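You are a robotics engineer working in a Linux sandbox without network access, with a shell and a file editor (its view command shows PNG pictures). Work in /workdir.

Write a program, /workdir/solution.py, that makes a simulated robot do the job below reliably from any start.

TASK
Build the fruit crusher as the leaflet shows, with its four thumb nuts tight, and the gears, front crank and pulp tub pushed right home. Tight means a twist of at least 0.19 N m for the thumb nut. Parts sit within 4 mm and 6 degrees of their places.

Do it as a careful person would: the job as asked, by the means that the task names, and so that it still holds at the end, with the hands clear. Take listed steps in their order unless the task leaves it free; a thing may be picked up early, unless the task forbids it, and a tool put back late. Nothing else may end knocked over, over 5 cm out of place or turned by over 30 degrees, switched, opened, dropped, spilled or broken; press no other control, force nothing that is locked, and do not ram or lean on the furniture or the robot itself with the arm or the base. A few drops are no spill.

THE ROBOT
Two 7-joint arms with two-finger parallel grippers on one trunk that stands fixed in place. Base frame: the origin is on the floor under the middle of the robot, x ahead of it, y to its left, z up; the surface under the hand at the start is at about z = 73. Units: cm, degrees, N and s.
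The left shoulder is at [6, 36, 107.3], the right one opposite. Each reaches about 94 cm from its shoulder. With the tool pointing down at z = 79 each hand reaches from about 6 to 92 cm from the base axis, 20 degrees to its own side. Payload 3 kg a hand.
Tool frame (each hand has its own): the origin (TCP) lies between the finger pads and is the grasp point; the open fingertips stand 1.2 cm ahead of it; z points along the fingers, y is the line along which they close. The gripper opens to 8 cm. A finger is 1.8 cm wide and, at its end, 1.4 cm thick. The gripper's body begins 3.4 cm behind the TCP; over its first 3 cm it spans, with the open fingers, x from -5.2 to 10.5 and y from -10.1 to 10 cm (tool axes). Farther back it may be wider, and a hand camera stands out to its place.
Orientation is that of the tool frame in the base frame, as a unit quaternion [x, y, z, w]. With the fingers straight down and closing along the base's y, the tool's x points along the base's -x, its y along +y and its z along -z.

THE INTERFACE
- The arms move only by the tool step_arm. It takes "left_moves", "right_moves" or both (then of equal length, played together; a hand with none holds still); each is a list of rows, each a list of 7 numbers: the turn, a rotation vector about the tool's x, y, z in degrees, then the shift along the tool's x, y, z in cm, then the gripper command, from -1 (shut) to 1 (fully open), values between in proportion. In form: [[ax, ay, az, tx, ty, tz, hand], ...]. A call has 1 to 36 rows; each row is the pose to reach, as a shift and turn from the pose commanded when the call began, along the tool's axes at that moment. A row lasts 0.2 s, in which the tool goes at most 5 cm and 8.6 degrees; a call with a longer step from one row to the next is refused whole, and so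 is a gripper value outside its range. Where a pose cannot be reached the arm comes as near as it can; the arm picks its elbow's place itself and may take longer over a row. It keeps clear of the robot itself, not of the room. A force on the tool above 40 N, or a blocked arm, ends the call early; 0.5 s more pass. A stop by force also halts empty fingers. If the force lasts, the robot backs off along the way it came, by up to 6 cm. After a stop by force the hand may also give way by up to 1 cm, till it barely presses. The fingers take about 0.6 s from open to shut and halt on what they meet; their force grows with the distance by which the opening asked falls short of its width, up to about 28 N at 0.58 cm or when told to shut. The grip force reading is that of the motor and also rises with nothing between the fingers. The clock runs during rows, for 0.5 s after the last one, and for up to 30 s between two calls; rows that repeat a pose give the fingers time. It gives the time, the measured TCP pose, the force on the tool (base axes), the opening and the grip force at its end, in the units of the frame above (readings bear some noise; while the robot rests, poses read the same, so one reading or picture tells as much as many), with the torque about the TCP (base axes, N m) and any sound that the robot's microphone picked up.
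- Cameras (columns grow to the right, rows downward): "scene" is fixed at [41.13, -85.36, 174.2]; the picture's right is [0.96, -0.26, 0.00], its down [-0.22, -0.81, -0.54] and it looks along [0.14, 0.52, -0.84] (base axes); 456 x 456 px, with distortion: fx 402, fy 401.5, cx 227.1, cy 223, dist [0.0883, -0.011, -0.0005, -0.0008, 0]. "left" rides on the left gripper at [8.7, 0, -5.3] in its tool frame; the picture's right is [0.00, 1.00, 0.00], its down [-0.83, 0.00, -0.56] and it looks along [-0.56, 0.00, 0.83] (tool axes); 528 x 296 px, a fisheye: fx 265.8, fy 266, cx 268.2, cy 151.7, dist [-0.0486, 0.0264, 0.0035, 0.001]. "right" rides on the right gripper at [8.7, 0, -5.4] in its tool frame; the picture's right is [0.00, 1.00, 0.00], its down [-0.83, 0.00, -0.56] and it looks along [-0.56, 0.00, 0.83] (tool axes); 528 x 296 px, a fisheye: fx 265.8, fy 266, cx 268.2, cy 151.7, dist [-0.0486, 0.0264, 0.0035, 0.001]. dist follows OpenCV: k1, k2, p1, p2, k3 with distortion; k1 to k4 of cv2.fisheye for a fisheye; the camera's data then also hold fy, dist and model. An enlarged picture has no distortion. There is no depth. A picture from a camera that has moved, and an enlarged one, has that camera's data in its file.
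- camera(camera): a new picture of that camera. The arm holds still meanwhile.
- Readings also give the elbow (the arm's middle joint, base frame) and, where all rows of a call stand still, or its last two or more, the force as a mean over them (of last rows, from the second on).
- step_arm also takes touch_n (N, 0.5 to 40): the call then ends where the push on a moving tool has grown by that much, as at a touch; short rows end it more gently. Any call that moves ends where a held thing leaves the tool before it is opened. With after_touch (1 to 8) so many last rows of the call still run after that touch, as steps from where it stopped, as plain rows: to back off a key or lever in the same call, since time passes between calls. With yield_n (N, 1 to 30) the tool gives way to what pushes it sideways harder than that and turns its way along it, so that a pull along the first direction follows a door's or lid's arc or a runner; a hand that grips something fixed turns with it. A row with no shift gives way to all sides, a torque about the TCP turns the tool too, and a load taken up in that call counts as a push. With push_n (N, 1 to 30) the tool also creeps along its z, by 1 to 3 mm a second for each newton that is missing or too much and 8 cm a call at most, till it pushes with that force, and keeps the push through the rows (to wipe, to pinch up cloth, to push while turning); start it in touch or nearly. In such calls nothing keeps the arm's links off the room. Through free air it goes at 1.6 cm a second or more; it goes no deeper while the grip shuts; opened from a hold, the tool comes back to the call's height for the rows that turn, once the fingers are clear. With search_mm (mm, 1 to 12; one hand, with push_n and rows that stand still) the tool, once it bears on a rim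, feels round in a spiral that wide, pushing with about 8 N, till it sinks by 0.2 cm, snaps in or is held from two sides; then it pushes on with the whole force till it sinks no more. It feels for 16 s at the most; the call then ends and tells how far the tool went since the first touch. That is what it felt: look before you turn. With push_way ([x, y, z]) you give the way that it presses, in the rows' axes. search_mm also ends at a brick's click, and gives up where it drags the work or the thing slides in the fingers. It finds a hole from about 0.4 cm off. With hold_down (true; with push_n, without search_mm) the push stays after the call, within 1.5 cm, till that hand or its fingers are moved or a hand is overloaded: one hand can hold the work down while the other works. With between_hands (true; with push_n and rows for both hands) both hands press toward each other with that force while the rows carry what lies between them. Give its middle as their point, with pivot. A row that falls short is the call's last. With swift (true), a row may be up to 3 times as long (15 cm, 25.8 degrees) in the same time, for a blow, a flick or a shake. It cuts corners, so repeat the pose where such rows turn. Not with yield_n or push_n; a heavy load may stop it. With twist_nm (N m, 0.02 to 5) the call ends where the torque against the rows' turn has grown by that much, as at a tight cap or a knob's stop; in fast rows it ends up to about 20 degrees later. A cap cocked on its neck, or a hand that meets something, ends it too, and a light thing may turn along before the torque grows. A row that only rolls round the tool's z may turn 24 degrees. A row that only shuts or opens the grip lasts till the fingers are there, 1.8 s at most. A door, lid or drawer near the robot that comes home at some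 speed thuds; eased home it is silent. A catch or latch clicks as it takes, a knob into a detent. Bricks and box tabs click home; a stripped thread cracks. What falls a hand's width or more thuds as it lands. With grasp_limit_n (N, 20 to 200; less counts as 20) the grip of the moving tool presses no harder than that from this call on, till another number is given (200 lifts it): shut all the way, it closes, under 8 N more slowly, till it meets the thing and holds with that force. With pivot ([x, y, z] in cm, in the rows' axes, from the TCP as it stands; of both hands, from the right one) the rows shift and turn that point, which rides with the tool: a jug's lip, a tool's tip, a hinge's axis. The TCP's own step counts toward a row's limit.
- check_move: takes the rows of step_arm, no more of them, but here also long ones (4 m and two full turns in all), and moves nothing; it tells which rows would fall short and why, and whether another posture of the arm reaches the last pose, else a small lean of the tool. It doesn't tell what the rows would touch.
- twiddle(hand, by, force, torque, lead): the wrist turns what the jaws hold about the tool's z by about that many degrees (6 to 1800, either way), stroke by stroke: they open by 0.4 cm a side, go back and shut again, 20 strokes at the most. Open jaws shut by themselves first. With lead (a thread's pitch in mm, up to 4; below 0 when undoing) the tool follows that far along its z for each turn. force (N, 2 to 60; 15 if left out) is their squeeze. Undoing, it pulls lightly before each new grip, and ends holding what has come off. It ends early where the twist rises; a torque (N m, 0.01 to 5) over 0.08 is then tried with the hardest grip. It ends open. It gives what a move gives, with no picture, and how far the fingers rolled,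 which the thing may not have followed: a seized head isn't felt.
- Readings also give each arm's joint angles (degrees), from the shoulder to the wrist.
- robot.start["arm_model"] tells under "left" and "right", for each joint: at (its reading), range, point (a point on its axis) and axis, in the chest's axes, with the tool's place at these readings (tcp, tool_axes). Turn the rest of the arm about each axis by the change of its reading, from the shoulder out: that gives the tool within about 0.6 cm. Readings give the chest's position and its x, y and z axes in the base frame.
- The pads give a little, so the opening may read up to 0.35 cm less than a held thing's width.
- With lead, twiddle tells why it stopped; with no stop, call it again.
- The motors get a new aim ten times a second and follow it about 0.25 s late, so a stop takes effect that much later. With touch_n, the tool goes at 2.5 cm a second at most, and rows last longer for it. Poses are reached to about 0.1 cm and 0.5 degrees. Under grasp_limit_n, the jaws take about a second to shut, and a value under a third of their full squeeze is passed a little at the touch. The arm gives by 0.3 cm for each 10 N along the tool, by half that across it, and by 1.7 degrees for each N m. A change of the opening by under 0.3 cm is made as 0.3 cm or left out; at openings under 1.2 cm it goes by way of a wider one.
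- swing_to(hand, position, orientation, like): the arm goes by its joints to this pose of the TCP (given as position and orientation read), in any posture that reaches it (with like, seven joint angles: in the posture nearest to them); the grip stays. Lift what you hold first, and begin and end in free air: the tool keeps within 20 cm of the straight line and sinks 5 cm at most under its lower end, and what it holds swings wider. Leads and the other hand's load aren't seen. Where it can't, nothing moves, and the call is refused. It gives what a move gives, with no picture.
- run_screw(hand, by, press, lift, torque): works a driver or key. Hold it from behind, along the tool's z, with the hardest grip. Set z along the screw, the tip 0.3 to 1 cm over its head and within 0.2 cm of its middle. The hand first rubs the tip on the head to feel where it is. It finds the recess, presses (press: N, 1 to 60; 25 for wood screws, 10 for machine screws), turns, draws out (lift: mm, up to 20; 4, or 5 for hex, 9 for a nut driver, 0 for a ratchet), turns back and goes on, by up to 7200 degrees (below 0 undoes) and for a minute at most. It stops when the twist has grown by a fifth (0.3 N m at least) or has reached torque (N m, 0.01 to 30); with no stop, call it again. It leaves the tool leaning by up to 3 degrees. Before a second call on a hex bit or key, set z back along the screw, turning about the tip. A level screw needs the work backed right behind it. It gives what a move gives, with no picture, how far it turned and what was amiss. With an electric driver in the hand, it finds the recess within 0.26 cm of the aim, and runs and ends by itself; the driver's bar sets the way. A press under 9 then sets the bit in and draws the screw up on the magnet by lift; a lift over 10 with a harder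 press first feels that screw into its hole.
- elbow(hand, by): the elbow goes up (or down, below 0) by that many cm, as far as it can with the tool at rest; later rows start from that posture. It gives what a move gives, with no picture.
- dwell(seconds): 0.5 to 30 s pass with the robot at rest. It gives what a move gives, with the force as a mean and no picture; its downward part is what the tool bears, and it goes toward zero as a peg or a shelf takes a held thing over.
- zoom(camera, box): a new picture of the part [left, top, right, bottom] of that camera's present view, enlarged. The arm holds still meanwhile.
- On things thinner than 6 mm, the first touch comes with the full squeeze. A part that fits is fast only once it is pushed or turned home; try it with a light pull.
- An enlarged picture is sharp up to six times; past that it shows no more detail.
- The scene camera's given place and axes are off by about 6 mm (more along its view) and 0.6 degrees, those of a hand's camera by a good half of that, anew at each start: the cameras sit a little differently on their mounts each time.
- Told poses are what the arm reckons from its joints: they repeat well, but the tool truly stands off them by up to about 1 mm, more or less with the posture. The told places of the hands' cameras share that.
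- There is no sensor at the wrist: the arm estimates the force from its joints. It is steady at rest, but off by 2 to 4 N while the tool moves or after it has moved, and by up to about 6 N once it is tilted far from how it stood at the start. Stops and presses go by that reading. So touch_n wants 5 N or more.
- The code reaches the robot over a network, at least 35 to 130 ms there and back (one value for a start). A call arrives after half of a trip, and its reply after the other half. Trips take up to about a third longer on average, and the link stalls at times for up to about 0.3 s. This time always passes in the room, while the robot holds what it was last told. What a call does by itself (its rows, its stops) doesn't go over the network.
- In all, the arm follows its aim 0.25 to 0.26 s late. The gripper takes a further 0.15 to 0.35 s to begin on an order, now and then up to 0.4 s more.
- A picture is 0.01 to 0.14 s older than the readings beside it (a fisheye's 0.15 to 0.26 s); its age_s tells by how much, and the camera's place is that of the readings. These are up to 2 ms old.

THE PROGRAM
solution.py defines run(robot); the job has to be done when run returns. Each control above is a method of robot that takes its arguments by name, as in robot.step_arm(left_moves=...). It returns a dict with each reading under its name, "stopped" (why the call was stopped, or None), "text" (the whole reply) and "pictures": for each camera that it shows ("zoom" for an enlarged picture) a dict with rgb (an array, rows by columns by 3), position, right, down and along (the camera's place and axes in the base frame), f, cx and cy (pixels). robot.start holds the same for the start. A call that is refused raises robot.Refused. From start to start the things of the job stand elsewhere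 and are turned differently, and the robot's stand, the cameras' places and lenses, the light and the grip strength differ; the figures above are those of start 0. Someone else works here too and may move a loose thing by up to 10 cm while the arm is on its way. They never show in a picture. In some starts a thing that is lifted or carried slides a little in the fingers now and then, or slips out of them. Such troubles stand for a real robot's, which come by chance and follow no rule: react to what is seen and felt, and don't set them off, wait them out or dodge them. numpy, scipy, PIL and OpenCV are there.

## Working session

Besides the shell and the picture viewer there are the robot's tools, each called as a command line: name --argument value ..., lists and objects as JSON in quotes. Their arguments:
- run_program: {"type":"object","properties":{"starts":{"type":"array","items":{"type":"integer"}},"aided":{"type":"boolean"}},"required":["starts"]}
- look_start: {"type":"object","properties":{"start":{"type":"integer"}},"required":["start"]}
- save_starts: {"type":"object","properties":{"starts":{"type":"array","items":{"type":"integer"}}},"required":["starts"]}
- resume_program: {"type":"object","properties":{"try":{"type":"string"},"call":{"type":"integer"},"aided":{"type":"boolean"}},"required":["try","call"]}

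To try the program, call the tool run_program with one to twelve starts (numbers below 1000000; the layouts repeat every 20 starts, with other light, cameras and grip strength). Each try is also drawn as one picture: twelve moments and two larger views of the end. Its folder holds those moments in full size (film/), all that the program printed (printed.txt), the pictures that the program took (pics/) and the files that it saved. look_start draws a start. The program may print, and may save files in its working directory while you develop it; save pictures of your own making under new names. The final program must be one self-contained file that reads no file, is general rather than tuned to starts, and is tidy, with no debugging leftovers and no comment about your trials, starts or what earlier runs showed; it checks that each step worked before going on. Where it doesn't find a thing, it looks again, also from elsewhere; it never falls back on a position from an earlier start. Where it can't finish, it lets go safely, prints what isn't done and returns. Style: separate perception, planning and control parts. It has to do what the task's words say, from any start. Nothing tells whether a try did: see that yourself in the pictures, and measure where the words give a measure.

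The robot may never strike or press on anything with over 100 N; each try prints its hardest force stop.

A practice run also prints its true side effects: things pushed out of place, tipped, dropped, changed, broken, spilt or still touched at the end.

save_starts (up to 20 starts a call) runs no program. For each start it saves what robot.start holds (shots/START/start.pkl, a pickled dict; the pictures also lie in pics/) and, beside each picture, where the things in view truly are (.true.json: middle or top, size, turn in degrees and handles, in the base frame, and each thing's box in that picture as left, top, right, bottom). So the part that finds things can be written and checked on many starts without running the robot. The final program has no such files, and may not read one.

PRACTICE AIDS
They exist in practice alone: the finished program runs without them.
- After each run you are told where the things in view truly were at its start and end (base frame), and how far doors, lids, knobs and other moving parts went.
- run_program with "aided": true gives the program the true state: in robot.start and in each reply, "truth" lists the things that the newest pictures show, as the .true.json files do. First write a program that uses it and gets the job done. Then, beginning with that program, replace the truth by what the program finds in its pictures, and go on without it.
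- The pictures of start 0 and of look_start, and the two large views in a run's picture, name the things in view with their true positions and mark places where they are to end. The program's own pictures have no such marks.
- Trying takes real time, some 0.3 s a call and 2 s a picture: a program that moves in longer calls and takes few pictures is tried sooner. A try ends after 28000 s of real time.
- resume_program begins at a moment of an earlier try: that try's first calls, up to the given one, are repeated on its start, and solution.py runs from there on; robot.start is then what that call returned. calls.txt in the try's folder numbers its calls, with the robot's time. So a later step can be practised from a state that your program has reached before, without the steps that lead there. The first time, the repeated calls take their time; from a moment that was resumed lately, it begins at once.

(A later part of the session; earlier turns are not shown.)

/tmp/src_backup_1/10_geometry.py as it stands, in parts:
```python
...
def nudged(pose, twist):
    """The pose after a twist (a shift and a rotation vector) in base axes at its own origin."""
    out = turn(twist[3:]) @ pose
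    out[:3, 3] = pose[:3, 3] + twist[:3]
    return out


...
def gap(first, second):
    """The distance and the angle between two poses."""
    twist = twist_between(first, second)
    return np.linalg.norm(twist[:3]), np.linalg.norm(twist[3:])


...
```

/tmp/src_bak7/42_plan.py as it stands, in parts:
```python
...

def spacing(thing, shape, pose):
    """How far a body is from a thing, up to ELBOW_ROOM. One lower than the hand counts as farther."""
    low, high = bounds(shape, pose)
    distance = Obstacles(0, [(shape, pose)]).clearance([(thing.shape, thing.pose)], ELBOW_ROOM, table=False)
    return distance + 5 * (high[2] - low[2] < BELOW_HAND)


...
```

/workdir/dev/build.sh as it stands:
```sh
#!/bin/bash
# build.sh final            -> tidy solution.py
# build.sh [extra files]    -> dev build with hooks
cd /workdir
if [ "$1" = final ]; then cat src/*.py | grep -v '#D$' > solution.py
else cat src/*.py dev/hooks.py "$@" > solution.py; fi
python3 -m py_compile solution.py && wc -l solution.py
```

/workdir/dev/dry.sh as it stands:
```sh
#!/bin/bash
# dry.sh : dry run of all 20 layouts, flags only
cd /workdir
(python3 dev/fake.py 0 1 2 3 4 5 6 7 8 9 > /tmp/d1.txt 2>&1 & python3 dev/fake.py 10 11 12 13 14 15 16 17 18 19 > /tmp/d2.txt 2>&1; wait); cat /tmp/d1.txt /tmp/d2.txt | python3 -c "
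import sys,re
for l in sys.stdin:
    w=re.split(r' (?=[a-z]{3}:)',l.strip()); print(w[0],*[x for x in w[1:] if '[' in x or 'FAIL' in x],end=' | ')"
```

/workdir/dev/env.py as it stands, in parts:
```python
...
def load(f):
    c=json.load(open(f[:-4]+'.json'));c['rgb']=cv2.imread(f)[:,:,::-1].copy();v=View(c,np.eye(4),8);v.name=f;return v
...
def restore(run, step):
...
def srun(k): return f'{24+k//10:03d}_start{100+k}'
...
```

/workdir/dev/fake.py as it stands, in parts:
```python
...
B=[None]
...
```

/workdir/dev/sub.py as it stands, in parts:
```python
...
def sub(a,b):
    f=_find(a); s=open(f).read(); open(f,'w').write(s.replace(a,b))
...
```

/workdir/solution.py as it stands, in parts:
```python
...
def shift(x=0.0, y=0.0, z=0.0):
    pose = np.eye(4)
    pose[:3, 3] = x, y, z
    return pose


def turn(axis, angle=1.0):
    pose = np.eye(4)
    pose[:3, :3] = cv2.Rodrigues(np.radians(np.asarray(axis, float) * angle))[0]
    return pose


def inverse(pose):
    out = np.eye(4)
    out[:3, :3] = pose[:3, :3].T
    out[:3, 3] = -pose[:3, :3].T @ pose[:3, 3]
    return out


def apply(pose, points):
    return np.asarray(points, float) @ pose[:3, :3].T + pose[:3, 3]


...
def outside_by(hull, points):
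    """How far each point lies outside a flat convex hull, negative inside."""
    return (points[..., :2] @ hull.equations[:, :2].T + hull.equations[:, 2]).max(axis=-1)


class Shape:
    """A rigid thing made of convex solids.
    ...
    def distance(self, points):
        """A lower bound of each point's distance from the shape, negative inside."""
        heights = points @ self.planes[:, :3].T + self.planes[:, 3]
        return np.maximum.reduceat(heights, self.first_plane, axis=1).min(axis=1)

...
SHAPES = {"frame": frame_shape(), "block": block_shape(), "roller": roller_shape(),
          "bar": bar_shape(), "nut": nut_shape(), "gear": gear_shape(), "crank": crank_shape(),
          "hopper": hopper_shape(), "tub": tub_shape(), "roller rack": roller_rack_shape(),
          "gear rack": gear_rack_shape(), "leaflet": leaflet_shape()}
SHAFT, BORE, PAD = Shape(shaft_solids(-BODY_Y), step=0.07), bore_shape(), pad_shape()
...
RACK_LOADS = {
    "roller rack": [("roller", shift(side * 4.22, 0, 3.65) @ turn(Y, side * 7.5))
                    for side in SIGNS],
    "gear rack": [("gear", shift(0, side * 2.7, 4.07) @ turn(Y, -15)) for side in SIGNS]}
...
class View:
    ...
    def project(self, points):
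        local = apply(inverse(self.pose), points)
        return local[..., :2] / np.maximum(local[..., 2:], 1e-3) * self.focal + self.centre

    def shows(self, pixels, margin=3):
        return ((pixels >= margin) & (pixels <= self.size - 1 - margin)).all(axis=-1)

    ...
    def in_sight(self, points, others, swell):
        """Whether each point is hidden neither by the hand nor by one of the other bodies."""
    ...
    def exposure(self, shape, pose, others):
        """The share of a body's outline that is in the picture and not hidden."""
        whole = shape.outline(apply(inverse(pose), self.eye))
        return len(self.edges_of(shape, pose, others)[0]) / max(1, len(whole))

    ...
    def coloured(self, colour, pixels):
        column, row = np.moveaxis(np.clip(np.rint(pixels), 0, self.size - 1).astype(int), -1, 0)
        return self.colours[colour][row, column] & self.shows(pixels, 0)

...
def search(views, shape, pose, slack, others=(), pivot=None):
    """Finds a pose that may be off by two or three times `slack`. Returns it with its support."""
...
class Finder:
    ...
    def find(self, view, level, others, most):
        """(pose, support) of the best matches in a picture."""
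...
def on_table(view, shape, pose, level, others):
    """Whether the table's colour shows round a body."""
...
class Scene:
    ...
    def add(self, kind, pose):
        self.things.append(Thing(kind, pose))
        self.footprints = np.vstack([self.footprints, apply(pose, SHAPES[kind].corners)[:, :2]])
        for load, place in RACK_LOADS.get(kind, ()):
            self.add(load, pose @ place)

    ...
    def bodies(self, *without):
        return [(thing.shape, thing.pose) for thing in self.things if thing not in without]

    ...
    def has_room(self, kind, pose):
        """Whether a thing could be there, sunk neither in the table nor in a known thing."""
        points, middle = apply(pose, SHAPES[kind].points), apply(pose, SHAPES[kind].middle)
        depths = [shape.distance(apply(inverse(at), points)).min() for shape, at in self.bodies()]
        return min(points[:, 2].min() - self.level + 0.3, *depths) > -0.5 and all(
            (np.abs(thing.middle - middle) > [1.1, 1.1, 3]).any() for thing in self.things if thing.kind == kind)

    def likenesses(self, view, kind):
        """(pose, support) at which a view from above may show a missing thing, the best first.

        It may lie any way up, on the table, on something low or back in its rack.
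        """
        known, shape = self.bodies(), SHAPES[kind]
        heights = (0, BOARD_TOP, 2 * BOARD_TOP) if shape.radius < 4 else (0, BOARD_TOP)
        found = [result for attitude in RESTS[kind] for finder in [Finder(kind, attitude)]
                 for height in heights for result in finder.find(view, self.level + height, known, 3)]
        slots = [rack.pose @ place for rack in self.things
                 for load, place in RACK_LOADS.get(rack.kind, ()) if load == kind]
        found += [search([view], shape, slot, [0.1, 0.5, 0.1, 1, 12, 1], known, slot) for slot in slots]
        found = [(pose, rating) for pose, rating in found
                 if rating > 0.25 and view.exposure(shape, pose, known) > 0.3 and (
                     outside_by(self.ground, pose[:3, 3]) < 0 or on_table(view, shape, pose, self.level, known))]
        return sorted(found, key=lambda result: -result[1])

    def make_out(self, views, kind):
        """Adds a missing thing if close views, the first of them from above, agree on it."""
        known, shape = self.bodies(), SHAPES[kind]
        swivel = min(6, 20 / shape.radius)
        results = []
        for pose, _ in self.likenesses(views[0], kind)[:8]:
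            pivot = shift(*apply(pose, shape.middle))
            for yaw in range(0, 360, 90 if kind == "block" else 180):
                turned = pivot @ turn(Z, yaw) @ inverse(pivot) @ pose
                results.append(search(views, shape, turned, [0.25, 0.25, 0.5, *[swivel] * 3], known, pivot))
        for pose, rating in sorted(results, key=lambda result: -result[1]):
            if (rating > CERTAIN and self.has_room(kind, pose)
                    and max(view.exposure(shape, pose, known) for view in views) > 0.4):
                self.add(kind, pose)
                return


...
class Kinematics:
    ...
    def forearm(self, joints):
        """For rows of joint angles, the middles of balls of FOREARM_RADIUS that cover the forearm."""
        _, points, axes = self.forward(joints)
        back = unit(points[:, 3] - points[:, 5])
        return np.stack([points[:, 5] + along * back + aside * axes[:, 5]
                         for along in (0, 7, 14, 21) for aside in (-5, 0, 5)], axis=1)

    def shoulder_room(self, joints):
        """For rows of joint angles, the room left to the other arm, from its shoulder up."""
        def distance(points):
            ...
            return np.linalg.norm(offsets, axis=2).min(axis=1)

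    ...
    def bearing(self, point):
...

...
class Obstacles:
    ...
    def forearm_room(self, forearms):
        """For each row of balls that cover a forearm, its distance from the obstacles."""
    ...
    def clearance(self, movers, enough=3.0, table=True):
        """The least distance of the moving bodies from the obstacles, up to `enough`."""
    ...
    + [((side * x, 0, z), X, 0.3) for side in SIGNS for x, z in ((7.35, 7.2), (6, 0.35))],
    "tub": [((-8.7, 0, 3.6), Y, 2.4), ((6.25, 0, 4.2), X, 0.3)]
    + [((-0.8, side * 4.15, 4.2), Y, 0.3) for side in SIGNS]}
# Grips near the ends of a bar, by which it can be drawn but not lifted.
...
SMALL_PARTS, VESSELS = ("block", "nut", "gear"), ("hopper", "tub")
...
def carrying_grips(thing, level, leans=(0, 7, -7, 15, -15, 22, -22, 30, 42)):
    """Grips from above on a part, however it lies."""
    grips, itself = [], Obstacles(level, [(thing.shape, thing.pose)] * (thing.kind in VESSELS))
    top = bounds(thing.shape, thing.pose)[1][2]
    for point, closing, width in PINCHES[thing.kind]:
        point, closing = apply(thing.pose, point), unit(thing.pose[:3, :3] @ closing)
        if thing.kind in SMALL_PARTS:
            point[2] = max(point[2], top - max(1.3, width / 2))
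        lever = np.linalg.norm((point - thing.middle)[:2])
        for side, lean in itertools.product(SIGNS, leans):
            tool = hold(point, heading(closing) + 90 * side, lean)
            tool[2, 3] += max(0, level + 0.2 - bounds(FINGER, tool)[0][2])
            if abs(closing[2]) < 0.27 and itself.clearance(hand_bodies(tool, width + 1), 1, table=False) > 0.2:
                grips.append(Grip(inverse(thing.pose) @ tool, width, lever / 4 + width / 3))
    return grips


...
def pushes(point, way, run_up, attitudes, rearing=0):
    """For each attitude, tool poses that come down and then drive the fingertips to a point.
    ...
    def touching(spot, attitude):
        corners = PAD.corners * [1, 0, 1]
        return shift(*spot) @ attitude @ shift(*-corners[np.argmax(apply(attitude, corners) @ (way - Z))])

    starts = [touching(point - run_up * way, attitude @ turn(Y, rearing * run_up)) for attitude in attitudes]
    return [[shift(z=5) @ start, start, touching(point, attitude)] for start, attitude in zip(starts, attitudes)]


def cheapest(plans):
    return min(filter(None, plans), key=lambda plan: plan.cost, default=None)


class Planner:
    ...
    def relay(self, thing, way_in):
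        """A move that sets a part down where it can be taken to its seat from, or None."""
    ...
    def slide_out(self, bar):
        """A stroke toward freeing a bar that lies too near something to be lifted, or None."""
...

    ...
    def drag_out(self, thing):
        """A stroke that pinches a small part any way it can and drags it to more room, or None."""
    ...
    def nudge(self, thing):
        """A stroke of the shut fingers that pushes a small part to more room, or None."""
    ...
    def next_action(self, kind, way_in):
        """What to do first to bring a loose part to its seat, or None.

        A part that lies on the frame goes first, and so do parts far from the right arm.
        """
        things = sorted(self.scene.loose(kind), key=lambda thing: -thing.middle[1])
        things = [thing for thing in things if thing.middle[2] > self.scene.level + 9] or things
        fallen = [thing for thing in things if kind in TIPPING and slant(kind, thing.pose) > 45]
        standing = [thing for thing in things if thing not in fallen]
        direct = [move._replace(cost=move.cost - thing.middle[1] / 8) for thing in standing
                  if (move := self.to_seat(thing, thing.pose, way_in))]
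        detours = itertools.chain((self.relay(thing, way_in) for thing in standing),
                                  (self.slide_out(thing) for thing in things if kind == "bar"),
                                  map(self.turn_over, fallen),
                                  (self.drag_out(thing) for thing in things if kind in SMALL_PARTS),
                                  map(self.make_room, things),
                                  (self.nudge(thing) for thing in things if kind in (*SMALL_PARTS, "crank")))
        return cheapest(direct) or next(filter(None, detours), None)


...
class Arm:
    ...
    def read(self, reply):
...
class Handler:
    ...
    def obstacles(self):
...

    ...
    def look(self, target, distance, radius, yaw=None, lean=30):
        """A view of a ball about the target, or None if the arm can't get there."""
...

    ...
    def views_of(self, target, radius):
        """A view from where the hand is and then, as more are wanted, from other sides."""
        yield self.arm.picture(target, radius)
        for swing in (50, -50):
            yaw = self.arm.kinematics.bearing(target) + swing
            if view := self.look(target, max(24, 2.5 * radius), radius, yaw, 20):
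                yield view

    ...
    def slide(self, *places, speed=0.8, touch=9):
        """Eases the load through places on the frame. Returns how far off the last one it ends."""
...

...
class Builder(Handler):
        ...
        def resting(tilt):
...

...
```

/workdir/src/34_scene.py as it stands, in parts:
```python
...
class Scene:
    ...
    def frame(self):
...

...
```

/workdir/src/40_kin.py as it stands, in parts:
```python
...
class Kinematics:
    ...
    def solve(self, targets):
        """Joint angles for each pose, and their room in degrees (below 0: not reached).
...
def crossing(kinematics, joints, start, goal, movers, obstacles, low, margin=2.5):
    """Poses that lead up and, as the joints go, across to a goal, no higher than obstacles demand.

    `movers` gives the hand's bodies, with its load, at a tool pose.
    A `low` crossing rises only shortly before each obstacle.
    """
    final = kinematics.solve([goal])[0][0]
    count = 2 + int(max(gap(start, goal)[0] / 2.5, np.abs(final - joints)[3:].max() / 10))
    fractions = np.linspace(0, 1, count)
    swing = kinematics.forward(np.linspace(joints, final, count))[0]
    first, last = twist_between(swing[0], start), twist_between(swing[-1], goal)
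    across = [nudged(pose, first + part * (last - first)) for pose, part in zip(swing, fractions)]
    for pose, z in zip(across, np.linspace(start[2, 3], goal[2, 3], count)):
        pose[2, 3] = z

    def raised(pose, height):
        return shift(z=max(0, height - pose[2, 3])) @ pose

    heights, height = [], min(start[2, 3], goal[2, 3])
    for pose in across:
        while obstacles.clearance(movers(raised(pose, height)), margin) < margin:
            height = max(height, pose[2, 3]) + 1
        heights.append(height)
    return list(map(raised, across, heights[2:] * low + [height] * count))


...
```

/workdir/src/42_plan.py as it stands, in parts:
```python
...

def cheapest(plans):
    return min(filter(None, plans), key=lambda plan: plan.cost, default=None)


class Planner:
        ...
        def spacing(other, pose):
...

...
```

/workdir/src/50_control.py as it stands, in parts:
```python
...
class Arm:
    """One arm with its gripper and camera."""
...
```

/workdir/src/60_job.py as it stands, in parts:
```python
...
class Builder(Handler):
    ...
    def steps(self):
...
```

```bash
cd /workdir && cat src/50_control.py src/55_handle.py | tail -c +29501; cat src/60_job.py
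```

```text
# ======================================================================================
# The job
# ======================================================================================

ATTEMPTS = 6
NUT_TORQUE, NUT_PITCH_MM, PRESS_FORCE = 0.34, 1.5, 30
ROUND_NUT = 3.85  # The opening at which the jaws pass round a nut's head.
MESH = -15  # The gears mesh where the rolls of the two shafts add up to this.
AT_SHAFT_END = [tilted(90, -25), tilted(90, -35), tilted(270, 25), tilted(270, 35)]


def on_shaft(end, y=0.0, roll=0.0):
    return shift(end * SHAFT_X, y, SHAFT_Z) @ turn(Y, roll)


class Builder(Handler):
    """The leaflet's steps. Places are given in the frame's axes.

    Each step checks its own result, and can be begun again after a setback.
    """

    def fetch(self, kind, way_in):
        """Takes up a part so that it can go its way in; one that lies badly is shifted first."""
        for _ in range(8):
            self.seek()
            for thing in self.scene.loose(kind):
                if kind == "gear" and slant(kind, thing.pose) <= 45 and not thing.bore_known:
                    self.read_bore(thing)
            goal = [self.scene.frame @ place for place in way_in]
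            action = self.planner.next_action(kind, goal)
            if action is None:
                for thing in self.scene.loose(kind):
                    self.lose(thing)
                raise Setback(f"no {kind} can be brought to its place")
            note('action', type(action).__name__, action.arm.side, kind, action.thing.middle, action.cost, 'direct' if getattr(action, 'goal', None) is goal else 'DETOUR')  #D
            if isinstance(action, Stroke):
                self.slide_part(action)
                continue
            self.pick(action)
            if action.goal is goal:
                return
            self.set_down(action.goal)
        raise Setback(f"the {kind} can't be taken up the right way")

    def slide_part(self, stroke):
        """Draws a part between the fingers or pushes it. Only a bar is sure to go straight."""
        thing = stroke.thing
        start, end = (self.scene.frame @ pose for pose in stroke.path[1:])
        way = (end - start)[:3, 3]
        if 0 < stroke.opening < 8:
            self.pinch(stroke)
        else:
            way -= (0.4 + self.shove(stroke)[0]) * unit(way)
        thing.pose = shift(*way) @ thing.pose
        (self.locate if thing.kind == "bar" else self.lose)(thing)

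    def leave_on_frame(self, place, spare=0.8):
        """Lets the load go, expecting it to settle at a place."""
        self.load.fitted = True
        thing = self.let_go(spare)
        thing.pose = self.scene.frame @ place
        return thing

    def confirm(self, thing, seat, slack, axis=Z):
        """Checks by eye that a part sits in its seat. One that doesn't counts as loose again."""
        def seated(place):
            tilt = np.degrees(np.linalg.norm(place[:3, :3] @ axis - axis))
            return gap(place, seat)[0] < 0.28 and tilt < 3

        if not self.inspect(thing, slack, seated):
            thing.fitted = False
            raise Setback(f"the {thing.kind} doesn't sit right")

    def press_home(self, thing, home, face, way, attitudes, opening, slack, rearing=0):
        """Pushes a part with the fingertips on its `face` until it stops, and checks where that is."""
        rest = home - (inverse(self.scene.frame) @ thing.pose)[:3, 3]
        paths = pushes(home + face, way, max(rest @ way, 0) + 0.7, attitudes, rearing)
        short, stopped = self.shove(self.planner.stroke(thing, paths, opening), PRESS_FORCE)
        thing.pose = shift(*self.scene.frame[:3, :3] @ (rest - max(short, 0) * way)) @ thing.pose
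        if not (self.inspect(thing, slack, lambda at: (home - at[:3, 3]) @ way < 0.2) and stopped):
            raise Setback(f"the {thing.kind} is not right home")

    # ---- Blocks, rollers and bars ----

    def fit_block(self, end, side):
        seat = shift(end * SHAFT_X, side * WALL_Y, NOTCH_FLOOR + 1.3)
        block = self.scene.fitted_at("block", seat)
        if block is None:
            self.fetch("block", [shift(z=4.5) @ seat, seat])
            self.ease_in(shift(z=2.6) @ seat, -Z, 0.8, 2.7, seat[:3, 3] + 2 * Z, 5)
            block = self.leave_on_frame(seat)
        self.confirm(block, seat, [0.1, 0.1, 0.1, 1, 1, 1])

    def fit_roller(self, end):
        """The roller only just fits between the blocks. So its far end is rested on the far
        block, and its near end is swung down, dipped in and drawn to the near block."""
        def resting(tilt):
            return (shift(end * SHAFT_X, BODY_Y + 0.55, WALL_TOP + 0.05) @ turn(X, -tilt)
                    @ shift(0, -BODY_Y, 2.28))

        seat = on_shaft(end, 0, MESH / 2)
        roller = self.scene.fitted_at("roller", seat)
        if roller is None:
            hang = next((tilt for tilt in range(HANG, 30, -8)
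                         if self.planner.reaches("roller", shift(z=6) @ resting(tilt + 5), seat)), 30)
            self.fetch("roller", [shift(z=4) @ resting(hang), resting(hang / 2), resting(-5), seat])
            self.line_up(shift(z=2.5) @ resting(hang), seat[:3, 3] + [0, -1, 2], 13)
            self.slide(shift(z=1) @ resting(hang - 10), resting(hang - 15), speed=1.5)
            self.slide(*[resting(tilt) for tilt in np.linspace(hang - 15, -5, 7)[1:]], speed=2, touch=15)
            drawn = shift(y=-0.8) @ resting(-5)
            y = drawn[1, 3] + self.slide(drawn, speed=0.5, touch=12)[1]
            if self.slide(shift(0, y + 0.45, -0.05) @ seat, touch=15)[2] > 1.2:
                raise Setback("the roller won't go in")
            roller = self.leave_on_frame(seat)
        self.confirm(roller, seat, [0.1, 0.15, 0.2, 1.5, 4, 0.5], Y)

    def fit_bar(self, side):
        """The rollers leave the fingers no room, so the bar slides the last bit by itself."""
        seat = shift(0, side * WALL_Y, WALL_TOP + 0.5)
        bar = self.scene.fitted_at("bar", seat)
        if bar is None:
            self.fetch("bar", [shift(z=4.5) @ seat, shift(z=1.4) @ seat])
            entry = shift(z=STUD_TOP - WALL_TOP) @ seat
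            depth = 1.9 - 0.3 * abs(self.grip.pose[0, 3])
            focus = apply(entry @ self.grip.pose, [4.5 + max(0, self.grasp[0, 3]), 0, 1])
            self.ease_in(entry, -Z, 0.8, depth, focus, 9)
            bar = self.leave_on_frame(seat)
        self.confirm(bar, seat, [0.1, 0.1, 0.2, 0.5, 1.5, 0.5])

    # ---- Nuts ----

    def start_nut(self, entry):
        """Sets a nut on its stud. The jaws stay shut on it."""
        self.fetch("nut", [shift(z=2.4) @ entry, entry])
        self.line_up(shift(z=0.9) @ entry, entry[:3, 3] - Z, 5)
        slip = to_twist(self.grasp @ self.grip.pose)
        if abs(slip[0]) > 0.25 or abs(slip[2]) > 0.5 or abs(slip[4]) > 4:
            raise Setback("the nut sits askew in the fingers")
        self.slide(shift(z=0.3) @ entry)
        self.slide(shift(z=-1.4) @ entry, speed=0.4, touch=6)
        nut, self.load = self.load, None
        nut.fitted, nut.pose = True, self.arm.tool @ self.grasp
        return nut

    def fit_nut(self, end, side):
        seat = shift(end * STUD_X, side * WALL_Y, WALL_TOP + 2.6)
        nut = self.scene.fitted_at("nut", seat)
        if nut is None:
            nut = self.start_nut(shift(*seat[:2, 3], STUD_TOP + 1.6))
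        else:
            place = shift(*seat[:2, 3], (inverse(self.scene.frame) @ nut.pose)[2, 3])
            grips = sorted(FITTING_GRIPS["nut"], key=lambda grip: grip.cost)
            paths = [[shift(z=5) @ place @ grip.pose, place @ grip.pose] for grip in grips]
            self.begin(self.planner.stroke(nut, paths, ROUND_NUT))
        drop = (nut.pose - self.scene.frame @ seat)[2, 3]
        tight = self.arm.screw(NUT_TORQUE, NUT_PITCH_MM, drop, ROUND_NUT)
        nut.pose = self.scene.frame @ seat
        self.withdraw()
        slack = [0.05, 0.05, 0.4, 0.5, 0.5, 0.1]
        if not (self.inspect(nut, slack, lambda at: gap(at, seat)[0] < 0.25) and tight):
            raise Setback("the nut is not tight on its bar")

    # ---- Gears and crank ----

    def shaft_roll(self, end):
        """Measures how far the square of a shaft is turned about y."""
        self.use(self.right)
        view = self.look(apply(self.scene.frame, [end * SHAFT_X, -9.5, SHAFT_Z]), 19, 4, 60, -5)
        if view:
            place = self.scene.frame @ on_shaft(end, 0, MESH / 2)
            others = self.scene.bodies(self.scene.fitted_at("roller", on_shaft(end)))
            pose, rating = search([view], SHAFT, place, [0.1, 0.1, 0.1, 0.1, 20, 0.1], others, place)
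            note('shaft', to_twist(inverse(place) @ pose) + [0, 0, 0, 0, MESH / 2, 0], rating)  #D
            show(view, [(SHAFT, pose)], others, f'shaft {rating:.2f}')  #D
            if rating > SURE:
                return wrap(to_twist(inverse(place) @ pose)[4], 90) + MESH / 2
        raise Setback("the shaft's square can't be made out")

    def turn_shaft(self, end, wanted, tolerance):
        """Brings a shaft near a roll by pinching its square. Returns the roll that it has."""
        for _ in range(3):
            roll = self.shaft_roll(end)
            if abs(roll - wanted) < tolerance:
                return roll
            paths = [[shift(z=5) @ tool, tool] for yaw, lean in ((90, -18), (270, 18))
                     for tool in [on_shaft(end, -9.9, wanted) @ hold((0, 0, 0), yaw, lean)]]
            self.pinch(self.planner.stroke(self.scene.fitted_at("roller", on_shaft(end)), paths, 2))
            tolerance += 2
        raise Setback("the shaft won't stay as it is turned")

    def read_bore(self, gear):
        """Finds how a gear's square hole is turned, which its twelve teeth don't tell."""
        self.use_near(gear.middle)
        for tool in face_views(self.arm, self.obstacles(), gear)[:4]:
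            self.travel(tool)
            view = self.arm.picture(gear.middle, 4.5)
            if not self.locate(gear, view):
                break
            others = self.scene.bodies(gear)
            poses = [gear.pose @ turn(Y, roll) for roll in (0, 30, 60)]
            ratings = [fit([view], BORE, pose, [0.04] * 3 + [0.1, 1, 0.1], others, pose)[1]
                       for pose in poses]
            note('bore', np.array(ratings))  #D
            show(view, [(BORE, poses[np.argmax(ratings)])], others, 'bore')  #D
            if max(ratings) > np.median(ratings) + 0.2:
                gear.pose, gear.bore_known = poses[np.argmax(ratings)], True
                return
        raise Setback("the gear's hole can't be made out")

    def fit_gear(self, end):
        home, slack = on_shaft(end, SHOULDER_Y - 0.695), [0.05, 0.3, 0.05, 0.5, 4, 0.5]
        gear = self.scene.fitted_at("gear", home)
        if gear is None:
            mate = self.scene.fitted_at("gear", on_shaft(-end, SHOULDER_Y))
            roll = self.turn_shaft(end, MESH - self.shaft_roll(-end) if mate else MESH / 2, 5)
            entry = on_shaft(end, SHAFT_END_Y - 0.695, roll)
            self.fetch("gear", [shift(y=-0.9) @ entry, shift(y=1.75) @ entry])
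            self.ease_in(entry, Y, 0.9, 1.75, [end * SHAFT_X, -9, SHAFT_Z], 6)
            gear = self.leave_on_frame(shift(y=1.75) @ entry, 0.5)
            self.inspect(gear, slack)
        self.press_home(gear, home[:3, 3], -0.695 * Y, Y, AT_SHAFT_END, 1.8, slack)

    def fit_crank(self):
        home, slack = on_shaft(-1, SHOULDER_Y - 1.39), [0.05, 0.3, 0.05, 0.5, 30, 0.5]
        crank = self.scene.fitted_at("crank", home)
        if crank is None:
            self.seek()
            flip = 180 * (self.scene.loose("crank")[0].pose[2, 2] < 0)
            entry = on_shaft(-1, SHAFT_END_Y, self.turn_shaft(-1, MESH / 2, 9) + flip)
            self.fetch("crank", [shift(y=-1.1) @ entry, shift(y=1.7) @ entry])
            self.ease_in(entry, Y, 1.1, 1.85, apply(entry, [2, -0.6, 0]), 8, PRESS_FORCE)
            crank = self.leave_on_frame(on_shaft(-1, SHAFT_END_Y + 1.5, 80))
            self.inspect(crank, slack)
        self.press_home(crank, home[:3, 3], -2.9 * Y, Y, AT_SHAFT_END, 0, slack)

    def hang_crank(self):
        """Leads the crank's handle between the jaws, past the mark as need be, till it hangs straight."""
        crank, aim = self.scene.fitted_at("crank", on_shaft(-1)), 90
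        for tolerance in (2, 2, 2.5, 3, 4):
            if crank is None:
                break
            roll = to_twist(inverse(self.scene.frame) @ crank.pose)[4]
            if abs(roll - 90) < tolerance:
                return
            aim += np.clip(90 - roll, -5, 5)
            handles = [apply(on_shaft(-1, SHOULDER_Y - 1.39, angle), [7, -6.2, 0])
                       for angle in np.linspace(roll, aim, 4)]
            paths = [[hold(point, yaw, lean) for point in (handles[0] + 4 * Z, *handles)]
                     for yaw, lean in ((90, -20), (270, 35), (270, 45))]
            self.arm.creep(self.begin(self.planner.stroke(crank, paths, 3.4))[1:], 1.5)
            self.arm.set_jaws(2.2)
            self.arm.set_jaws(3.4)
            crank.pose = crank.pose @ turn(Y, 90 - roll)
            self.withdraw()
            self.inspect(crank, [0.05, 0.1, 0.05, 0.5, 6, 0.5])
        raise Setback("the crank doesn't hang straight down")

    # ---- Hopper and tub ----

    def fit_hopper(self):
        seat = shift(z=SEAT_TOP)
        hopper = self.scene.fitted_at("hopper", seat)
        if hopper is None:
            self.fetch("hopper", [shift(z=3.5) @ seat, seat])
            self.ease_in(shift(z=RIM_TOP), -Z, 1.3, 0.85, [0, 0, SEAT_TOP + 3], 14)
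            hopper = self.leave_on_frame(seat)
        self.confirm(hopper, seat, [0.15, 0.15, 0.2, 1.5, 1.5, 1])

    def fit_tub(self):
        """The tub goes in nose down, which keeps the wrist off the robot's own shoulders."""
        home, rest = shift(0.2, 0, BOARD_TOP), shift(-8.4, 0, BOARD_TOP)
        tub = self.scene.fitted_at("tub", home)
        if tub is None:
            entry = shift(-10.8, 0, BOARD_TOP + 0.45) @ turn(Y, 12) @ shift(-6.4)
            self.fetch("tub", [shift(-1.1, 0, 2) @ entry, shift(4.5) @ entry, rest])
            self.ease_in(entry, X, 1.1, 4.5, [-13, 0, 5], 12)
            if self.slide(shift(z=0.45) @ rest, rest, speed=1.2)[0] < -0.5:
                raise Setback("the tub won't go in")
            tub = self.leave_on_frame(rest)
        attitudes = [turn(X, roll) @ tilted(0, -30) for roll in (0, 10, -10, 18, -18)]
        self.press_home(tub, home[:3, 3], np.array([-10, 0, 3.0]), X, attitudes, 0,
                        [0.3, 0.2, 0.05, 0.2, 0.2, 1.5], 2.2)

    # ---- The whole ----

    def steps(self):
        ends, sides = {1: "rear", -1: "front"}, {1: "left", -1: "right"}
        corners = {(end, side): f"{ends[end]} {sides[side]}" for side in SIGNS for end in SIGNS}
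        return ([("finding the parts", self.survey)]
                + [(f"{name} bearing block", self.fit_block, *at) for at, name in corners.items()]
                + [(f"{name} roller", self.fit_roller, end) for end, name in ends.items()]
                + [(f"{name} keeper bar", self.fit_bar, side) for side, name in sides.items()]
                + [(f"{name} thumb nut", self.fit_nut, *at) for at, name in corners.items()]
                + [(f"{name} gear", self.fit_gear, end) for end, name in ends.items()]
                + [("crank", self.fit_crank), ("crank straight down", self.hang_crank),
                   ("hopper", self.fit_hopper), ("pulp tub", self.fit_tub)])

    def attempt(self, name, step, *where):
        """Does a step, anew after each setback. Tells whether it is done."""
        for retry in range(ATTEMPTS):
            try:
                if retry:
                    self.recover()
                step(*where)
                return True
            except (Setback, self.robot.Refused) as trouble:
                print(f"{name}: {trouble}")
                note('SETBACK', name, trouble)  #D
        return False

    def stand_clear(self):
        if self.load:
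            self.recover()
        self.park()


def run(robot):
    builder = Builder(robot)
    left_over = list(itertools.dropwhile(lambda step: builder.attempt(*step), builder.steps()))
    builder.attempt("standing clear", builder.stand_clear)
    if left_over:
        print("Not done:", ", ".join(step[0] for step in left_over))
    else:
        print("The fruit crusher is built.")
```

```bash
cd /workdir && python3 - <<'E'
p='src/42_plan.py'; s=open(p).read()
a=s.find('def spacing(thing, shape, pose):'); b=s.find('def cheapest(plans):')
print(a,b)
if a>0:
    s=s[:a]+s[b:]; open(p,'w').write(s)
E
dev/build.sh final; python3 -m pyflakes solution.py 2>&1 | head; awk '{ if (length($0)>110) c++ } END {print c" lines over 110"}' solution.py; awk 'length($0)>110 {print FILENAME": "FNR": "length($0)}' solution.py; grep -n 'note(\|show(\|keep_view\|#D\|open(' solution.py
python3 - <<'E'
import re,ast,collections
s=open('/workdir/solution.py').read()
t=ast.parse(s)
names=set()
for n in ast.walk(t):
    if isinstance(n,(ast.FunctionDef,ast.ClassDef)): names.add(n.name)
for n in t.body:
    if isinstance(n,ast.Assign):
        for x in ast.walk(n):
            if isinstance(x,ast.Name) and isinstance(x.ctx,ast.Store): names.add(x.id)
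print([n for n in names if len(re.findall(r'\b'+n+r'\b',s))<2])
E
```

```text
8871 9212
2474 solution.py
python3.13: No module named pyflakes
5 lines over 110
solution.py: 909: 113
solution.py: 925: 113
solution.py: 1278: 111
solution.py: 1311: 113
solution.py: 1599: 111
['run']
```

```bash
cd /workdir && awk 'length($0)>104 {print FNR": "length($0)": "$0}' solution.py; cat dev/sub.py
```

```text
717: 105:             self.shape = Shape(self.shape.solids + [apply(pose, solid) for load, pose in RACK_LOADS[kind]
798: 108:     points = points[view.shows(view.project(points)) & view.in_sight(points, [(shape, pose), *others], 0.1)]
909: 113:             (np.abs(thing.middle - middle) > [1.1, 1.1, 3]).any() for thing in self.things if thing.kind == kind)
925: 113:                      outside_by(self.ground, pose[:3, 3]) < 0 or on_table(view, shape, pose, self.level, known))]
937: 108:                 results.append(search(views, shape, turned, [0.25, 0.25, 0.5, *[swivel] * 3], known, pivot))
1072: 105:                 to_shape = np.maximum(shape.distance(apply(inverse(pose), balls[near])), to_bounds[near])
1167: 108:     space = np.minimum(obstacles.forearm_room(kinematics.forearm(joints)), kinematics.shoulder_room(joints))
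1278: 111:             if abs(closing[2]) < 0.27 and itself.clearance(hand_bodies(tool, width + 1), 1, table=False) > 0.2:
1308: 106:         return shift(*spot) @ attitude @ shift(*-corners[np.argmax(apply(attitude, corners) @ (way - Z))])
1310: 109:     starts = [touching(point - run_up * way, attitude @ turn(Y, rearing * run_up)) for attitude in attitudes]
1311: 113:     return [[shift(z=5) @ start, start, touching(point, attitude)] for start, attitude in zip(starts, attitudes)]
1430: 105:             poses = [shift(*spot[:2], scene.level) @ turn(Z, yaw) @ centred for yaw in range(0, 360, 30)]
1529: 106:         poses = [bar.pose @ shift(*way * slid) for slid in (distance / 2, distance - 0.5, distance + 0.5)]
1544: 108:                 paths = [path for point in points for path in pushes(point, way, distance + 0.4, attitudes)]
1575: 108:             swept = [(thing.shape, shift(*part * slide) @ thing.pose) for part in np.linspace(0.1, 1.1, 11)]
1599: 111:             behind = thing.middle - ((thing.middle - apply(thing.pose, thing.shape.corners)) @ way).max() * way
1623: 109:                                   (self.nudge(thing) for thing in things if kind in (*SMALL_PARTS, "crank")))
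1869: 110:         return self.look([*target[:2], self.scene.level], 47, 26, self.arm.kinematics.bearing(target) + swing)
1936: 110:                 if thing not in checked and view.exposure(thing.shape, thing.pose, scene.bodies(thing)) > 0.8:
2264: 105:             self.slide(*[resting(tilt) for tilt in np.linspace(hang - 15, -5, 7)[1:]], speed=2, touch=15)
2388: 106:         """Leads the crank's handle between the jaws, past the mark as need be, till it hangs straight."""
import glob as _g
def _find(a):
    fs=[f for f in sorted(_g.glob('/workdir/src/*.py')) if a in open(f).read()]
    assert len(fs)==1 and open(fs[0]).read().count(a)==1,(fs,a); return fs[0]
def sub(a,b):
    f=_find(a); s=open(f).read(); open(f,'w').write(s.replace(a,b))
def between(a,b,new):
    f=_find(a); s=open(f).read(); i=s.index(a); j=s.index(b,i+1) if b else len(s); open(f,'w').write(s[:i]+new+s[j:])
```

```bash
cd /workdir && python3 - <<'E'
exec(open('dev/sub.py').read())
sub('''            self.shape = Shape(self.shape.solids + [apply(pose, solid) for load, pose in RACK_LOADS[kind]
                                                    for solid in SHAPES[load].solids], step=0.5)
''','''            loads = [apply(pose, solid) for load, pose in RACK_LOADS[kind]
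                     for solid in SHAPES[load].solids]
            self.shape = Shape(self.shape.solids + loads, step=0.5)
''')
sub('''    points = points[view.shows(view.project(points)) & view.in_sight(points, [(shape, pose), *others], 0.1)]
    return view.coloured("table", view.project(points)).sum() > 0.3 * len(points)
''','''    pixels = view.project(points[view.in_sight(points, [(shape, pose), *others], 0.1)])
    return view.coloured("table", pixels).sum() > 0.3 * view.shows(pixels).sum()
''')
sub('''        return min(points[:, 2].min() - self.level + 0.3, *depths) > -0.5 and all(
            (np.abs(thing.middle - middle) > [1.1, 1.1, 3]).any() for thing in self.things if thing.kind == kind)
''','''        apart = all((np.abs(thing.middle - middle) > [1.1, 1.1, 3]).any()
                    for thing in self.things if thing.kind == kind)
        return apart and min(points[:, 2].min() - self.level + 0.3, *depths) > -0.5
''')
sub('''                 if rating > 0.25 and view.exposure(shape, pose, known) > 0.3 and (
                     outside_by(self.ground, pose[:3, 3]) < 0 or on_table(view, shape, pose, self.level, known))]
''','''                 if rating > 0.25 and view.exposure(shape, pose, known) > 0.3
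                 and (outside_by(self.ground, pose[:3, 3]) < 0
                      or on_table(view, shape, pose, self.level, known))]
''')
sub('''        swivel = min(6, 20 / shape.radius)
        results = []
''','''        slack = [0.25, 0.25, 0.5] + [min(6, 20 / shape.radius)] * 3
        results = []
''')
sub('''search(views, shape, turned, [0.25, 0.25, 0.5, *[swivel] * 3], known, pivot)''','''search(views, shape, turned, slack, known, pivot)''')
sub('''                to_shape = np.maximum(shape.distance(apply(inverse(pose), balls[near])), to_bounds[near])
                least[near] = np.minimum(least[near], to_shape)
''','''                to_shape = shape.distance(apply(inverse(pose), balls[near]))
                least[near] = np.minimum(least[near], np.maximum(to_shape, to_bounds[near]))
''')
sub('''    space = np.minimum(obstacles.forearm_room(kinematics.forearm(joints)), kinematics.shoulder_room(joints))
    room = np.minimum(room, 6 * space)
''','''    room = np.min([room, 6 * obstacles.forearm_room(kinematics.forearm(joints)),
                   6 * kinematics.shoulder_room(joints)], axis=0)
''')
sub('''            point[2] = max(point[2], top - max(1.3, width / 2))
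        lever''','''            point[2] = max(point[2], top - max(1.3, width / 2))
        if abs(closing[2]) > 0.27:
            continue
        lever''')
sub('''            if abs(closing[2]) < 0.27 and itself.clearance(''','''            if itself.clearance(''')
sub('''        corners = PAD.corners * [1, 0, 1]
        return shift(*spot) @ attitude @ shift(*-corners[np.argmax(apply(attitude, corners) @ (way - Z))])

    starts = [touching(point - run_up * way, attitude @ turn(Y, rearing * run_up)) for attitude in attitudes]
    return [[shift(z=5) @ start, start, touching(point, attitude)] for start, attitude in zip(starts, attitudes)]
''','''        corners = PAD.corners * [1, 0, 1]
        foremost = corners[np.argmax(apply(attitude, corners) @ (way - Z))]
        return shift(*spot) @ attitude @ shift(*-foremost)

    def path(attitude):
        start = touching(point - run_up * way, attitude @ turn(Y, rearing * run_up))
        return [shift(z=5) @ start, start, touching(point, attitude)]

    return list(map(path, attitudes))
''')
sub('''            poses = [shift(*spot[:2], scene.level) @ turn(Z, yaw) @ centred for yaw in range(0, 360, 30)]
''','''            poses = [shift(*spot[:2], scene.level) @ turn(Z, yaw) @ centred
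                     for yaw in range(0, 360, 30)]
''')
sub('''        poses = [bar.pose @ shift(*way * slid) for slid in (distance / 2, distance - 0.5, distance + 0.5)]
''','''        poses = [bar.pose @ shift(*way * slid)
                 for slid in (distance / 2, distance - 0.5, distance + 0.5)]
''')
sub('''                paths = [path for point in points for path in pushes(point, way, distance + 0.4, attitudes)]
''','''                paths = [path for point in points
                         for path in pushes(point, way, distance + 0.4, attitudes)]
''')
sub('''            swept = [(thing.shape, shift(*part * slide) @ thing.pose) for part in np.linspace(0.1, 1.1, 11)]
''','''            swept = [(thing.shape, shift(*part * slide) @ thing.pose)
                     for part in np.linspace(0.1, 1.1, 11)]
''')
sub('''            behind = thing.middle - ((thing.middle - apply(thing.pose, thing.shape.corners)) @ way).max() * way
''','''            depth = ((thing.middle - apply(thing.pose, thing.shape.corners)) @ way).max()
            behind = thing.middle - depth * way
''')
sub('''        detours = itertools.chain((self.relay(thing, way_in) for thing in standing),
                                  (self.slide_out(thing) for thing in things if kind == "bar"),
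                                  map(self.turn_over, fallen),
                                  (self.drag_out(thing) for thing in things if kind in SMALL_PARTS),
                                  map(self.make_room, things),
                                  (self.nudge(thing) for thing in things if kind in (*SMALL_PARTS, "crank")))
''','''        detours = itertools.chain(
            (self.relay(thing, way_in) for thing in standing),
            (self.slide_out(thing) for thing in things if kind == "bar"),
            map(self.turn_over, fallen),
            (self.drag_out(thing) for thing in things if kind in SMALL_PARTS),
            map(self.make_room, things),
            (self.nudge(thing) for thing in things if kind in (*SMALL_PARTS, "crank")))
''')
sub('''        return self.look([*target[:2], self.scene.level], 47, 26, self.arm.kinematics.bearing(target) + swing)
''','''        yaw = self.arm.kinematics.bearing(target) + swing
        return self.look([*target[:2], self.scene.level], 47, 26, yaw)
''')
sub('''                if thing not in checked and view.exposure(thing.shape, thing.pose, scene.bodies(thing)) > 0.8:
''','''                in_full_view = view.exposure(thing.shape, thing.pose, scene.bodies(thing)) > 0.8
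                if in_full_view and thing not in checked:
''')
sub('''            self.slide(*[resting(tilt) for tilt in np.linspace(hang - 15, -5, 7)[1:]], speed=2, touch=15)
''','''            self.slide(*map(resting, np.linspace(hang - 15, -5, 7)[1:]), speed=2, touch=15)
''')
sub('''"""Leads the crank's handle between the jaws, past the mark as need be, till it hangs straight."""''','''"""Leads the crank's handle between the jaws until it hangs straight down."""''')
sub('''    "tub": [((-8.7, 0, 3.6), Y, 2.4), ((6.25, 0, 4.2), X, 0.3)]
''','''    "tub": [((-8.7, 0, 3.6), Y, 2.4), ((-8.7, 0, 3.6), Z, 1.65), ((6.25, 0, 4.2), X, 0.3)]
''')
E
dev/build.sh final; awk 'length($0)>104' solution.py; awk 'length($0)>100' solution.py | wc -l; cat dev/fake.py
```

```text
2491 solution.py
41
# offline kinematic dry run: fake.py K... (layouts)
exec(open('/workdir/dev/env.py').read())
OUT=[]
def note(*a):
    if a[0]=='detour': OUT.append(f'[det {a[1]} {a[2]:.0f}]')
    if a[0]=='action': OUT.append(f"{a[2][0].upper()}{a[5]:.1f}"+('' if a[6]=='direct' else '~' if a[1]=='Move' else '>'))
B=[None]
def play(arm,poses,**o):
    b=B[0]; J,room=arm.kinematics.solve(poses)
    if room.min()<0: OUT.append(f'[unreach {int((room<0).sum())}/{len(poses)}{"END" if room[-1]<0 else ""}]')
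    sr=arm.kinematics.shoulder_room(J).min()
    if sr<-0.5: OUT.append(f'[shoulder {sr:.1f}]')
    jump=np.abs(np.diff(np.vstack([arm.joints,J])[np.r_[True,room>0]],axis=0))
    if len(jump) and jump.max()>60: OUT.append(f'[jump j{jump.max(0).argmax()+1} {jump.max():.0f}]')
    if 'touch_n' not in o and len(poses)>2:
        ob=Obstacles(b.scene.level,b.scene.bodies(b.load))
        c=[ob.clearance(hand_bodies(p,max(arm.jaws,arm.opening)),1) for p in poses]
        if min(c[1:])<0: OUT.append(f'[hit {min(c):.1f}@{int(np.argmin(c))}/{len(c)}]')
    arm.tool,arm.joints,arm.stopped=poses[-1],J[-1],''
    arm.opening=max(arm.jaws,b.grip.width if b.load else getattr(b,'_w',0))
Arm.play=play
Arm.picture=lambda *a:1
Arm.raise_elbow=lambda a:None
Arm.unwind=lambda a:None
def screw(a,*x): a.jaws=a.opening=3.85; return True
Arm.screw=screw
class Dry(Builder):
    def locate(s,*a): return True
    def lose(s,*a): pass
    def measure_load(s,*a): pass
    def measure_frame(s,*a): pass
    def inspect(s,t,*a): return True
    def pick(s,m):
        s.use(m.arm); s._w=m.grip.width; Builder.pick(s,m); s._w=0
    def set_down(s,goal):
        s.extra.append((s.load.shape,goal[-1],(255,0,255))); t=s.load; Builder.set_down(s,goal)
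        if t.kind in ('block','nut'):
            sl=slant(t.kind,t.pose); want=0 if sl<45 else 180 if sl>135 else 90 if t.kind=='block' else 76
            if abs(sl-want)>2:
                m=t.middle; p=turn(unit(np.cross(Z,t.pose[:3,2])),want-sl)@t.pose; p[:3,3]=m; t.pose=shift(z=s.scene.level-bounds(t.shape,p)[0][2])@p; OUT.append(f'({sl:.0f})')
    def shove(s,st,force=0):
        OUT.append('s'+(f'{st.arm.side[0].upper()}{st.cost:.1f}' if st else '?')); 
        if st: s.scene.things.remove(st.thing)
        try: Builder.shove(s,st,0)
        finally:
            if st: s.scene.things.append(st.thing)
        return 0,True
    def shaft_roll(s,end):
        s.use(s.right)
        if not s.look(apply(s.scene.frame,[end*SHAFT_X,-9.5,SHAFT_Z]),19,4,60,-5): OUT.append('[no shaft view]')
        return -7.5
    def read_bore(s,g):
        s.use(s.right); g.bore_known=True
        if abs(g.pose[1,1])>0.3 and g.pose[1,1]<0: g.pose=g.pose@turn(Y,30)
if __name__=='__main__':
  ims=[]
  for k in map(int,sys.argv[1:]):
    b=restore(srun(k),1); b.__class__=Dry; B[0]=b; b.extra=[]; t0=time.time(); line=[]
    for n,(name,f,*a) in list(enumerate(b.steps()))[1:]:
        OUT.clear()
        try: f(*a)
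        except Setback as e:
            OUT.append(f'FAIL({e})'); b.load=None
        line.append(name.split()[-1][:3]+':'+','.join(OUT))
    print(k,f'{time.time()-t0:.0f}s',' '.join(line),flush=True)
    cv2.imwrite(f'/tmp/dry_{k:02d}.png',topmap(restore(srun(k),1),b.extra,str(k)))
def upto(k,n):
    b=restore(srun(k),1); b.__class__=Dry; B[0]=b; b.extra=[]
    for name,f,*a in b.steps()[1:n]:
        try: f(*a)
        except Setback as e: b.load=None
    return b
```

```bash
cd /workdir && cat > dev/t_edge.py <<'E'
# how far do carried things go outside the known ground?
import sys
_a=sys.argv[1:]; __name__='x'
exec(open('/workdir/dev/fake.py').read())
_play=Arm.play; REC=[]
def play2(arm,poses,**o):
    b=B[0]
    if b.load:
        pts=np.array([apply(p@b.grasp,b.load.shape.middle) for p in poses])
        REC.append((b.load.kind,outside_by(b.scene.ground,pts).max(),(pts[:,0]-b.scene.frame[0,3]).min(),len(poses)))
    _play(arm,poses,**o)
Arm.play=play2
for k in map(int,_a):
    b=restore(srun(k),1); b.__class__=Dry; B[0]=b; b.extra=[]; line=[]
    for n,(name,f,*a) in list(enumerate(b.steps()))[1:]:
        REC.clear()
        try: f(*a)
        except Setback as e: b.load=None; line.append('FAIL')
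        if REC and (max(r[1] for r in REC)>0 or min(r[2] for r in REC)<-22): line.append(f"{REC[0][0]}:{max(r[1] for r in REC):.0f}/{min(r[2] for r in REC):.0f}")
    print(k,*line,flush=True)
E
(python3 dev/t_edge.py 0 1 2 3 4 5 6 7 8 9 > /tmp/e1.txt 2>&1 & python3 dev/t_edge.py 10 11 12 13 14 15 16 17 18 19 > /tmp/e2.txt 2>&1; wait); cat /tmp/e1.txt /tmp/e2.txt
```

```text
0 bar:-1/-25
1 bar:-2/-22
2
3 block:-2/-23
4 block:-1/-23
5
6 bar:-1/-23 nut:-1/-23
7 bar:-2/-22
8 block:-1/-25 nut:-1/-23 nut:-3/-22
9 block:-1/-22 bar:-2/-24
10 nut:-1/-22
11 bar:-1/-23
12
13 block:-2/-24
14
15
16 nut:-1/-22
17
18
19
```

```bash
cd /workdir && python3 - <<'E'
exec(open('dev/sub.py').read())
sub('''    A `low` crossing rises only shortly before each obstacle.
''','''    A `low` crossing rises only shortly before each obstacle and, if it is short, goes straight.
''')
sub('''    for pose, z in zip(across, np.linspace(start[2, 3], goal[2, 3], count)):
        pose[2, 3] = z
''','''    straight = across.copy()
    straight[:, :3, 3] = np.linspace(start[:3, 3], goal[:3, 3], count)
    across[:, 2, 3] = straight[:, 2, 3]
    if low and gap(start, goal)[0] < 20 and kinematics.solve(straight)[1].min() > 2:
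        across = straight
''')
sub('''    across = [nudged(pose, first + part * (last - first)) for pose, part in zip(swing, fractions)]
''','''    across = np.array(list(map(nudged, swing, np.linspace(first, last, count))))
''')
sub('''    fractions = np.linspace(0, 1, count)
''','')
E
dev/build.sh final; (timeout 560 python3 dev/t_vessel.py 5 10 > /tmp/v.txt 2>&1 & timeout 560 python3 dev/t_fallen2.py 3 12 > /tmp/f.txt 2>&1; wait); tail -15 /tmp/v.txt | cut -c1-220; tail -15 /tmp/f.txt | cut -c1-220
```

```text
2493 solution.py
1 tub 3 [54. 26.] opens 149 8s R2.5~,(0>90),R6.4~,(0>0),L1.7~,[unreach 5/21],(0>0),R-0.8,sL1.3
1 tub 4 [69.  8.] opens 24 2s L6.2~,(7>0),L-0.5,sL1.3
14 hopper 1 [47. 25.] opens 91 1s L4.3~,(2>0),R-3.3
14 hopper 2 [60. 18.] opens 99 1s L5.3~,(2>0),R-3.5
14 hopper 3 [58. 33.] opens -40 6s R6.6~,(12>78),FAIL(no hopper can be brought to its place)
14 tub 1 [66. 13.] opens -20 1s FAIL(no tub can be brought to its place)
14 tub 2 [52.  8.] opens -49 3s R6.9~,(0>90),R6.1~,(0>0),L-1.1,[det 5 0],sL1.4
14 tub 3 [53. 10.] opens 90 4s L6.1~,(0>0),L1.7~,(0>0),L-1.2,sL1.4
14 tub 4 [43. 11.] opens 150 1s R6.1~,[unreach 1/16],(0>0),R-2.2,sL1.4
11 hopper 1 [67. 40.] opens -130 1s L6.0~,[jump j3 67],(2>0),L-3.4
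11 hopper 2 [55. 29.] opens -29 1s L5.0~,(2>0),R-1.9
11 hopper 3 [50. 36.] opens -147 2s L5.8~,(12>78),L4.9~,(2>0),R-2.9
11 tub 1 [73. 20.] opens 135 3s L2.6~,(0>90),R6.1~,(0>0),R-1.9,sR1.4
11 tub 2 [63. 13.] opens -142 2s L6.9~,(0>90),L5.6~,(0>0),L-1.6,sR1.4
11 tub 3 [74. 24.] opens -130 5s L6.9~,(0>0),L1.8~,(0>0),L-1.7,sR1.4
13 block 3 [-16. -24.   1.] crank 3s R6.7~,(104),R4.1~,(30),R2.1
13 nut 0 [  1. -11.   2.] frame 21s FAIL(no nut can be brought to its place)
13 nut 1 [ 21. -29.   1.] leaflet 9s R1.0>,R1.9~,R3.9~,R-0.5
13 nut 2 [  8. -11.   2.] frame 23s R1.8>,R5.6~,(104),R1.6~,L5.3~,(8),R-1.4
7 block 0 [-11.  12.   1.] frame 5s L4.4~,[jump j5 66],R-2.2
7 block 1 [ -7. -31.   1.] gear rack 8s R1.6>,R5.6~,(14),R1.0
7 block 2 [-13.   7.   2.] frame 8s L1.9>,R3.9~,(22),R-2.1
7 block 3 [ -5. -18.   1.] bar 6s L6.0~,(120),R4.5~,(14),R4.9
7 nut 0 [ 12. -10.   2.] frame 21s R3.6~,R0.9
7 nut 1 [  1. -23.   1.] roller rack 3s R3.2~,R7.1~,[unreach 2/16],L0.5
7 nut 2 [ -5. -24.   2.] roller rack 8s L5.4~,(112),R1.1~,[det 0 7],R4.2~,R-3.2
8 block 0 [11. 21.  1.] tub 7s L1.8>,L0.5
8 block 1 [-21.  19.   1.] nut 1s L4.8~,(14),R-1.7
8 block 2 [-6. 16.  2.] tub 8s L1.6>,L4.9~,(14),L-1.5
8 block 3 [-8. 35.  1.] nut 2s L4.2~,(104),L6.0~,(7),L-2.4
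```

```bash
cd /workdir && dev/dry.sh 2>&1 | tail -60
```

```text
0 20s | 1 12s | 2 24s | 3 18s | 4 21s | 5 22s | 6 20s | 7 24s dow:[hit -0.1@0/8] | 8 14s | 9 19s | 10 33s | 11 27s | 12 24s gea:R4.3~,[unreach 1/11],[jump j3 67],[unreach 3/7],[jump j3 68],[unreach 1/18],R2.2,sR1.3 dow:[hit -0.1@0/8] | 13 16s bar:R10.0,[jump j5 77],[jump j5 66] | 14 24s | 15 24s bar:R0.7>,R4.4~,[unreach 4/15],[jump j5 82],[jump j5 68],R-0.9 | 16 18s | 17 25s | 18 24s bar:L0.9>,sL0.9,L5.9,[det 5 0] tub:L1.9,[det 0 7],sL1.6 | 19 12s | 
```

```bash
cd /workdir && dev/build.sh final && cp solution.py /tmp/final_1.py && ls runs | tail -3
```

```text
2493 solution.py
046_start245
046_start246
046_start247
```

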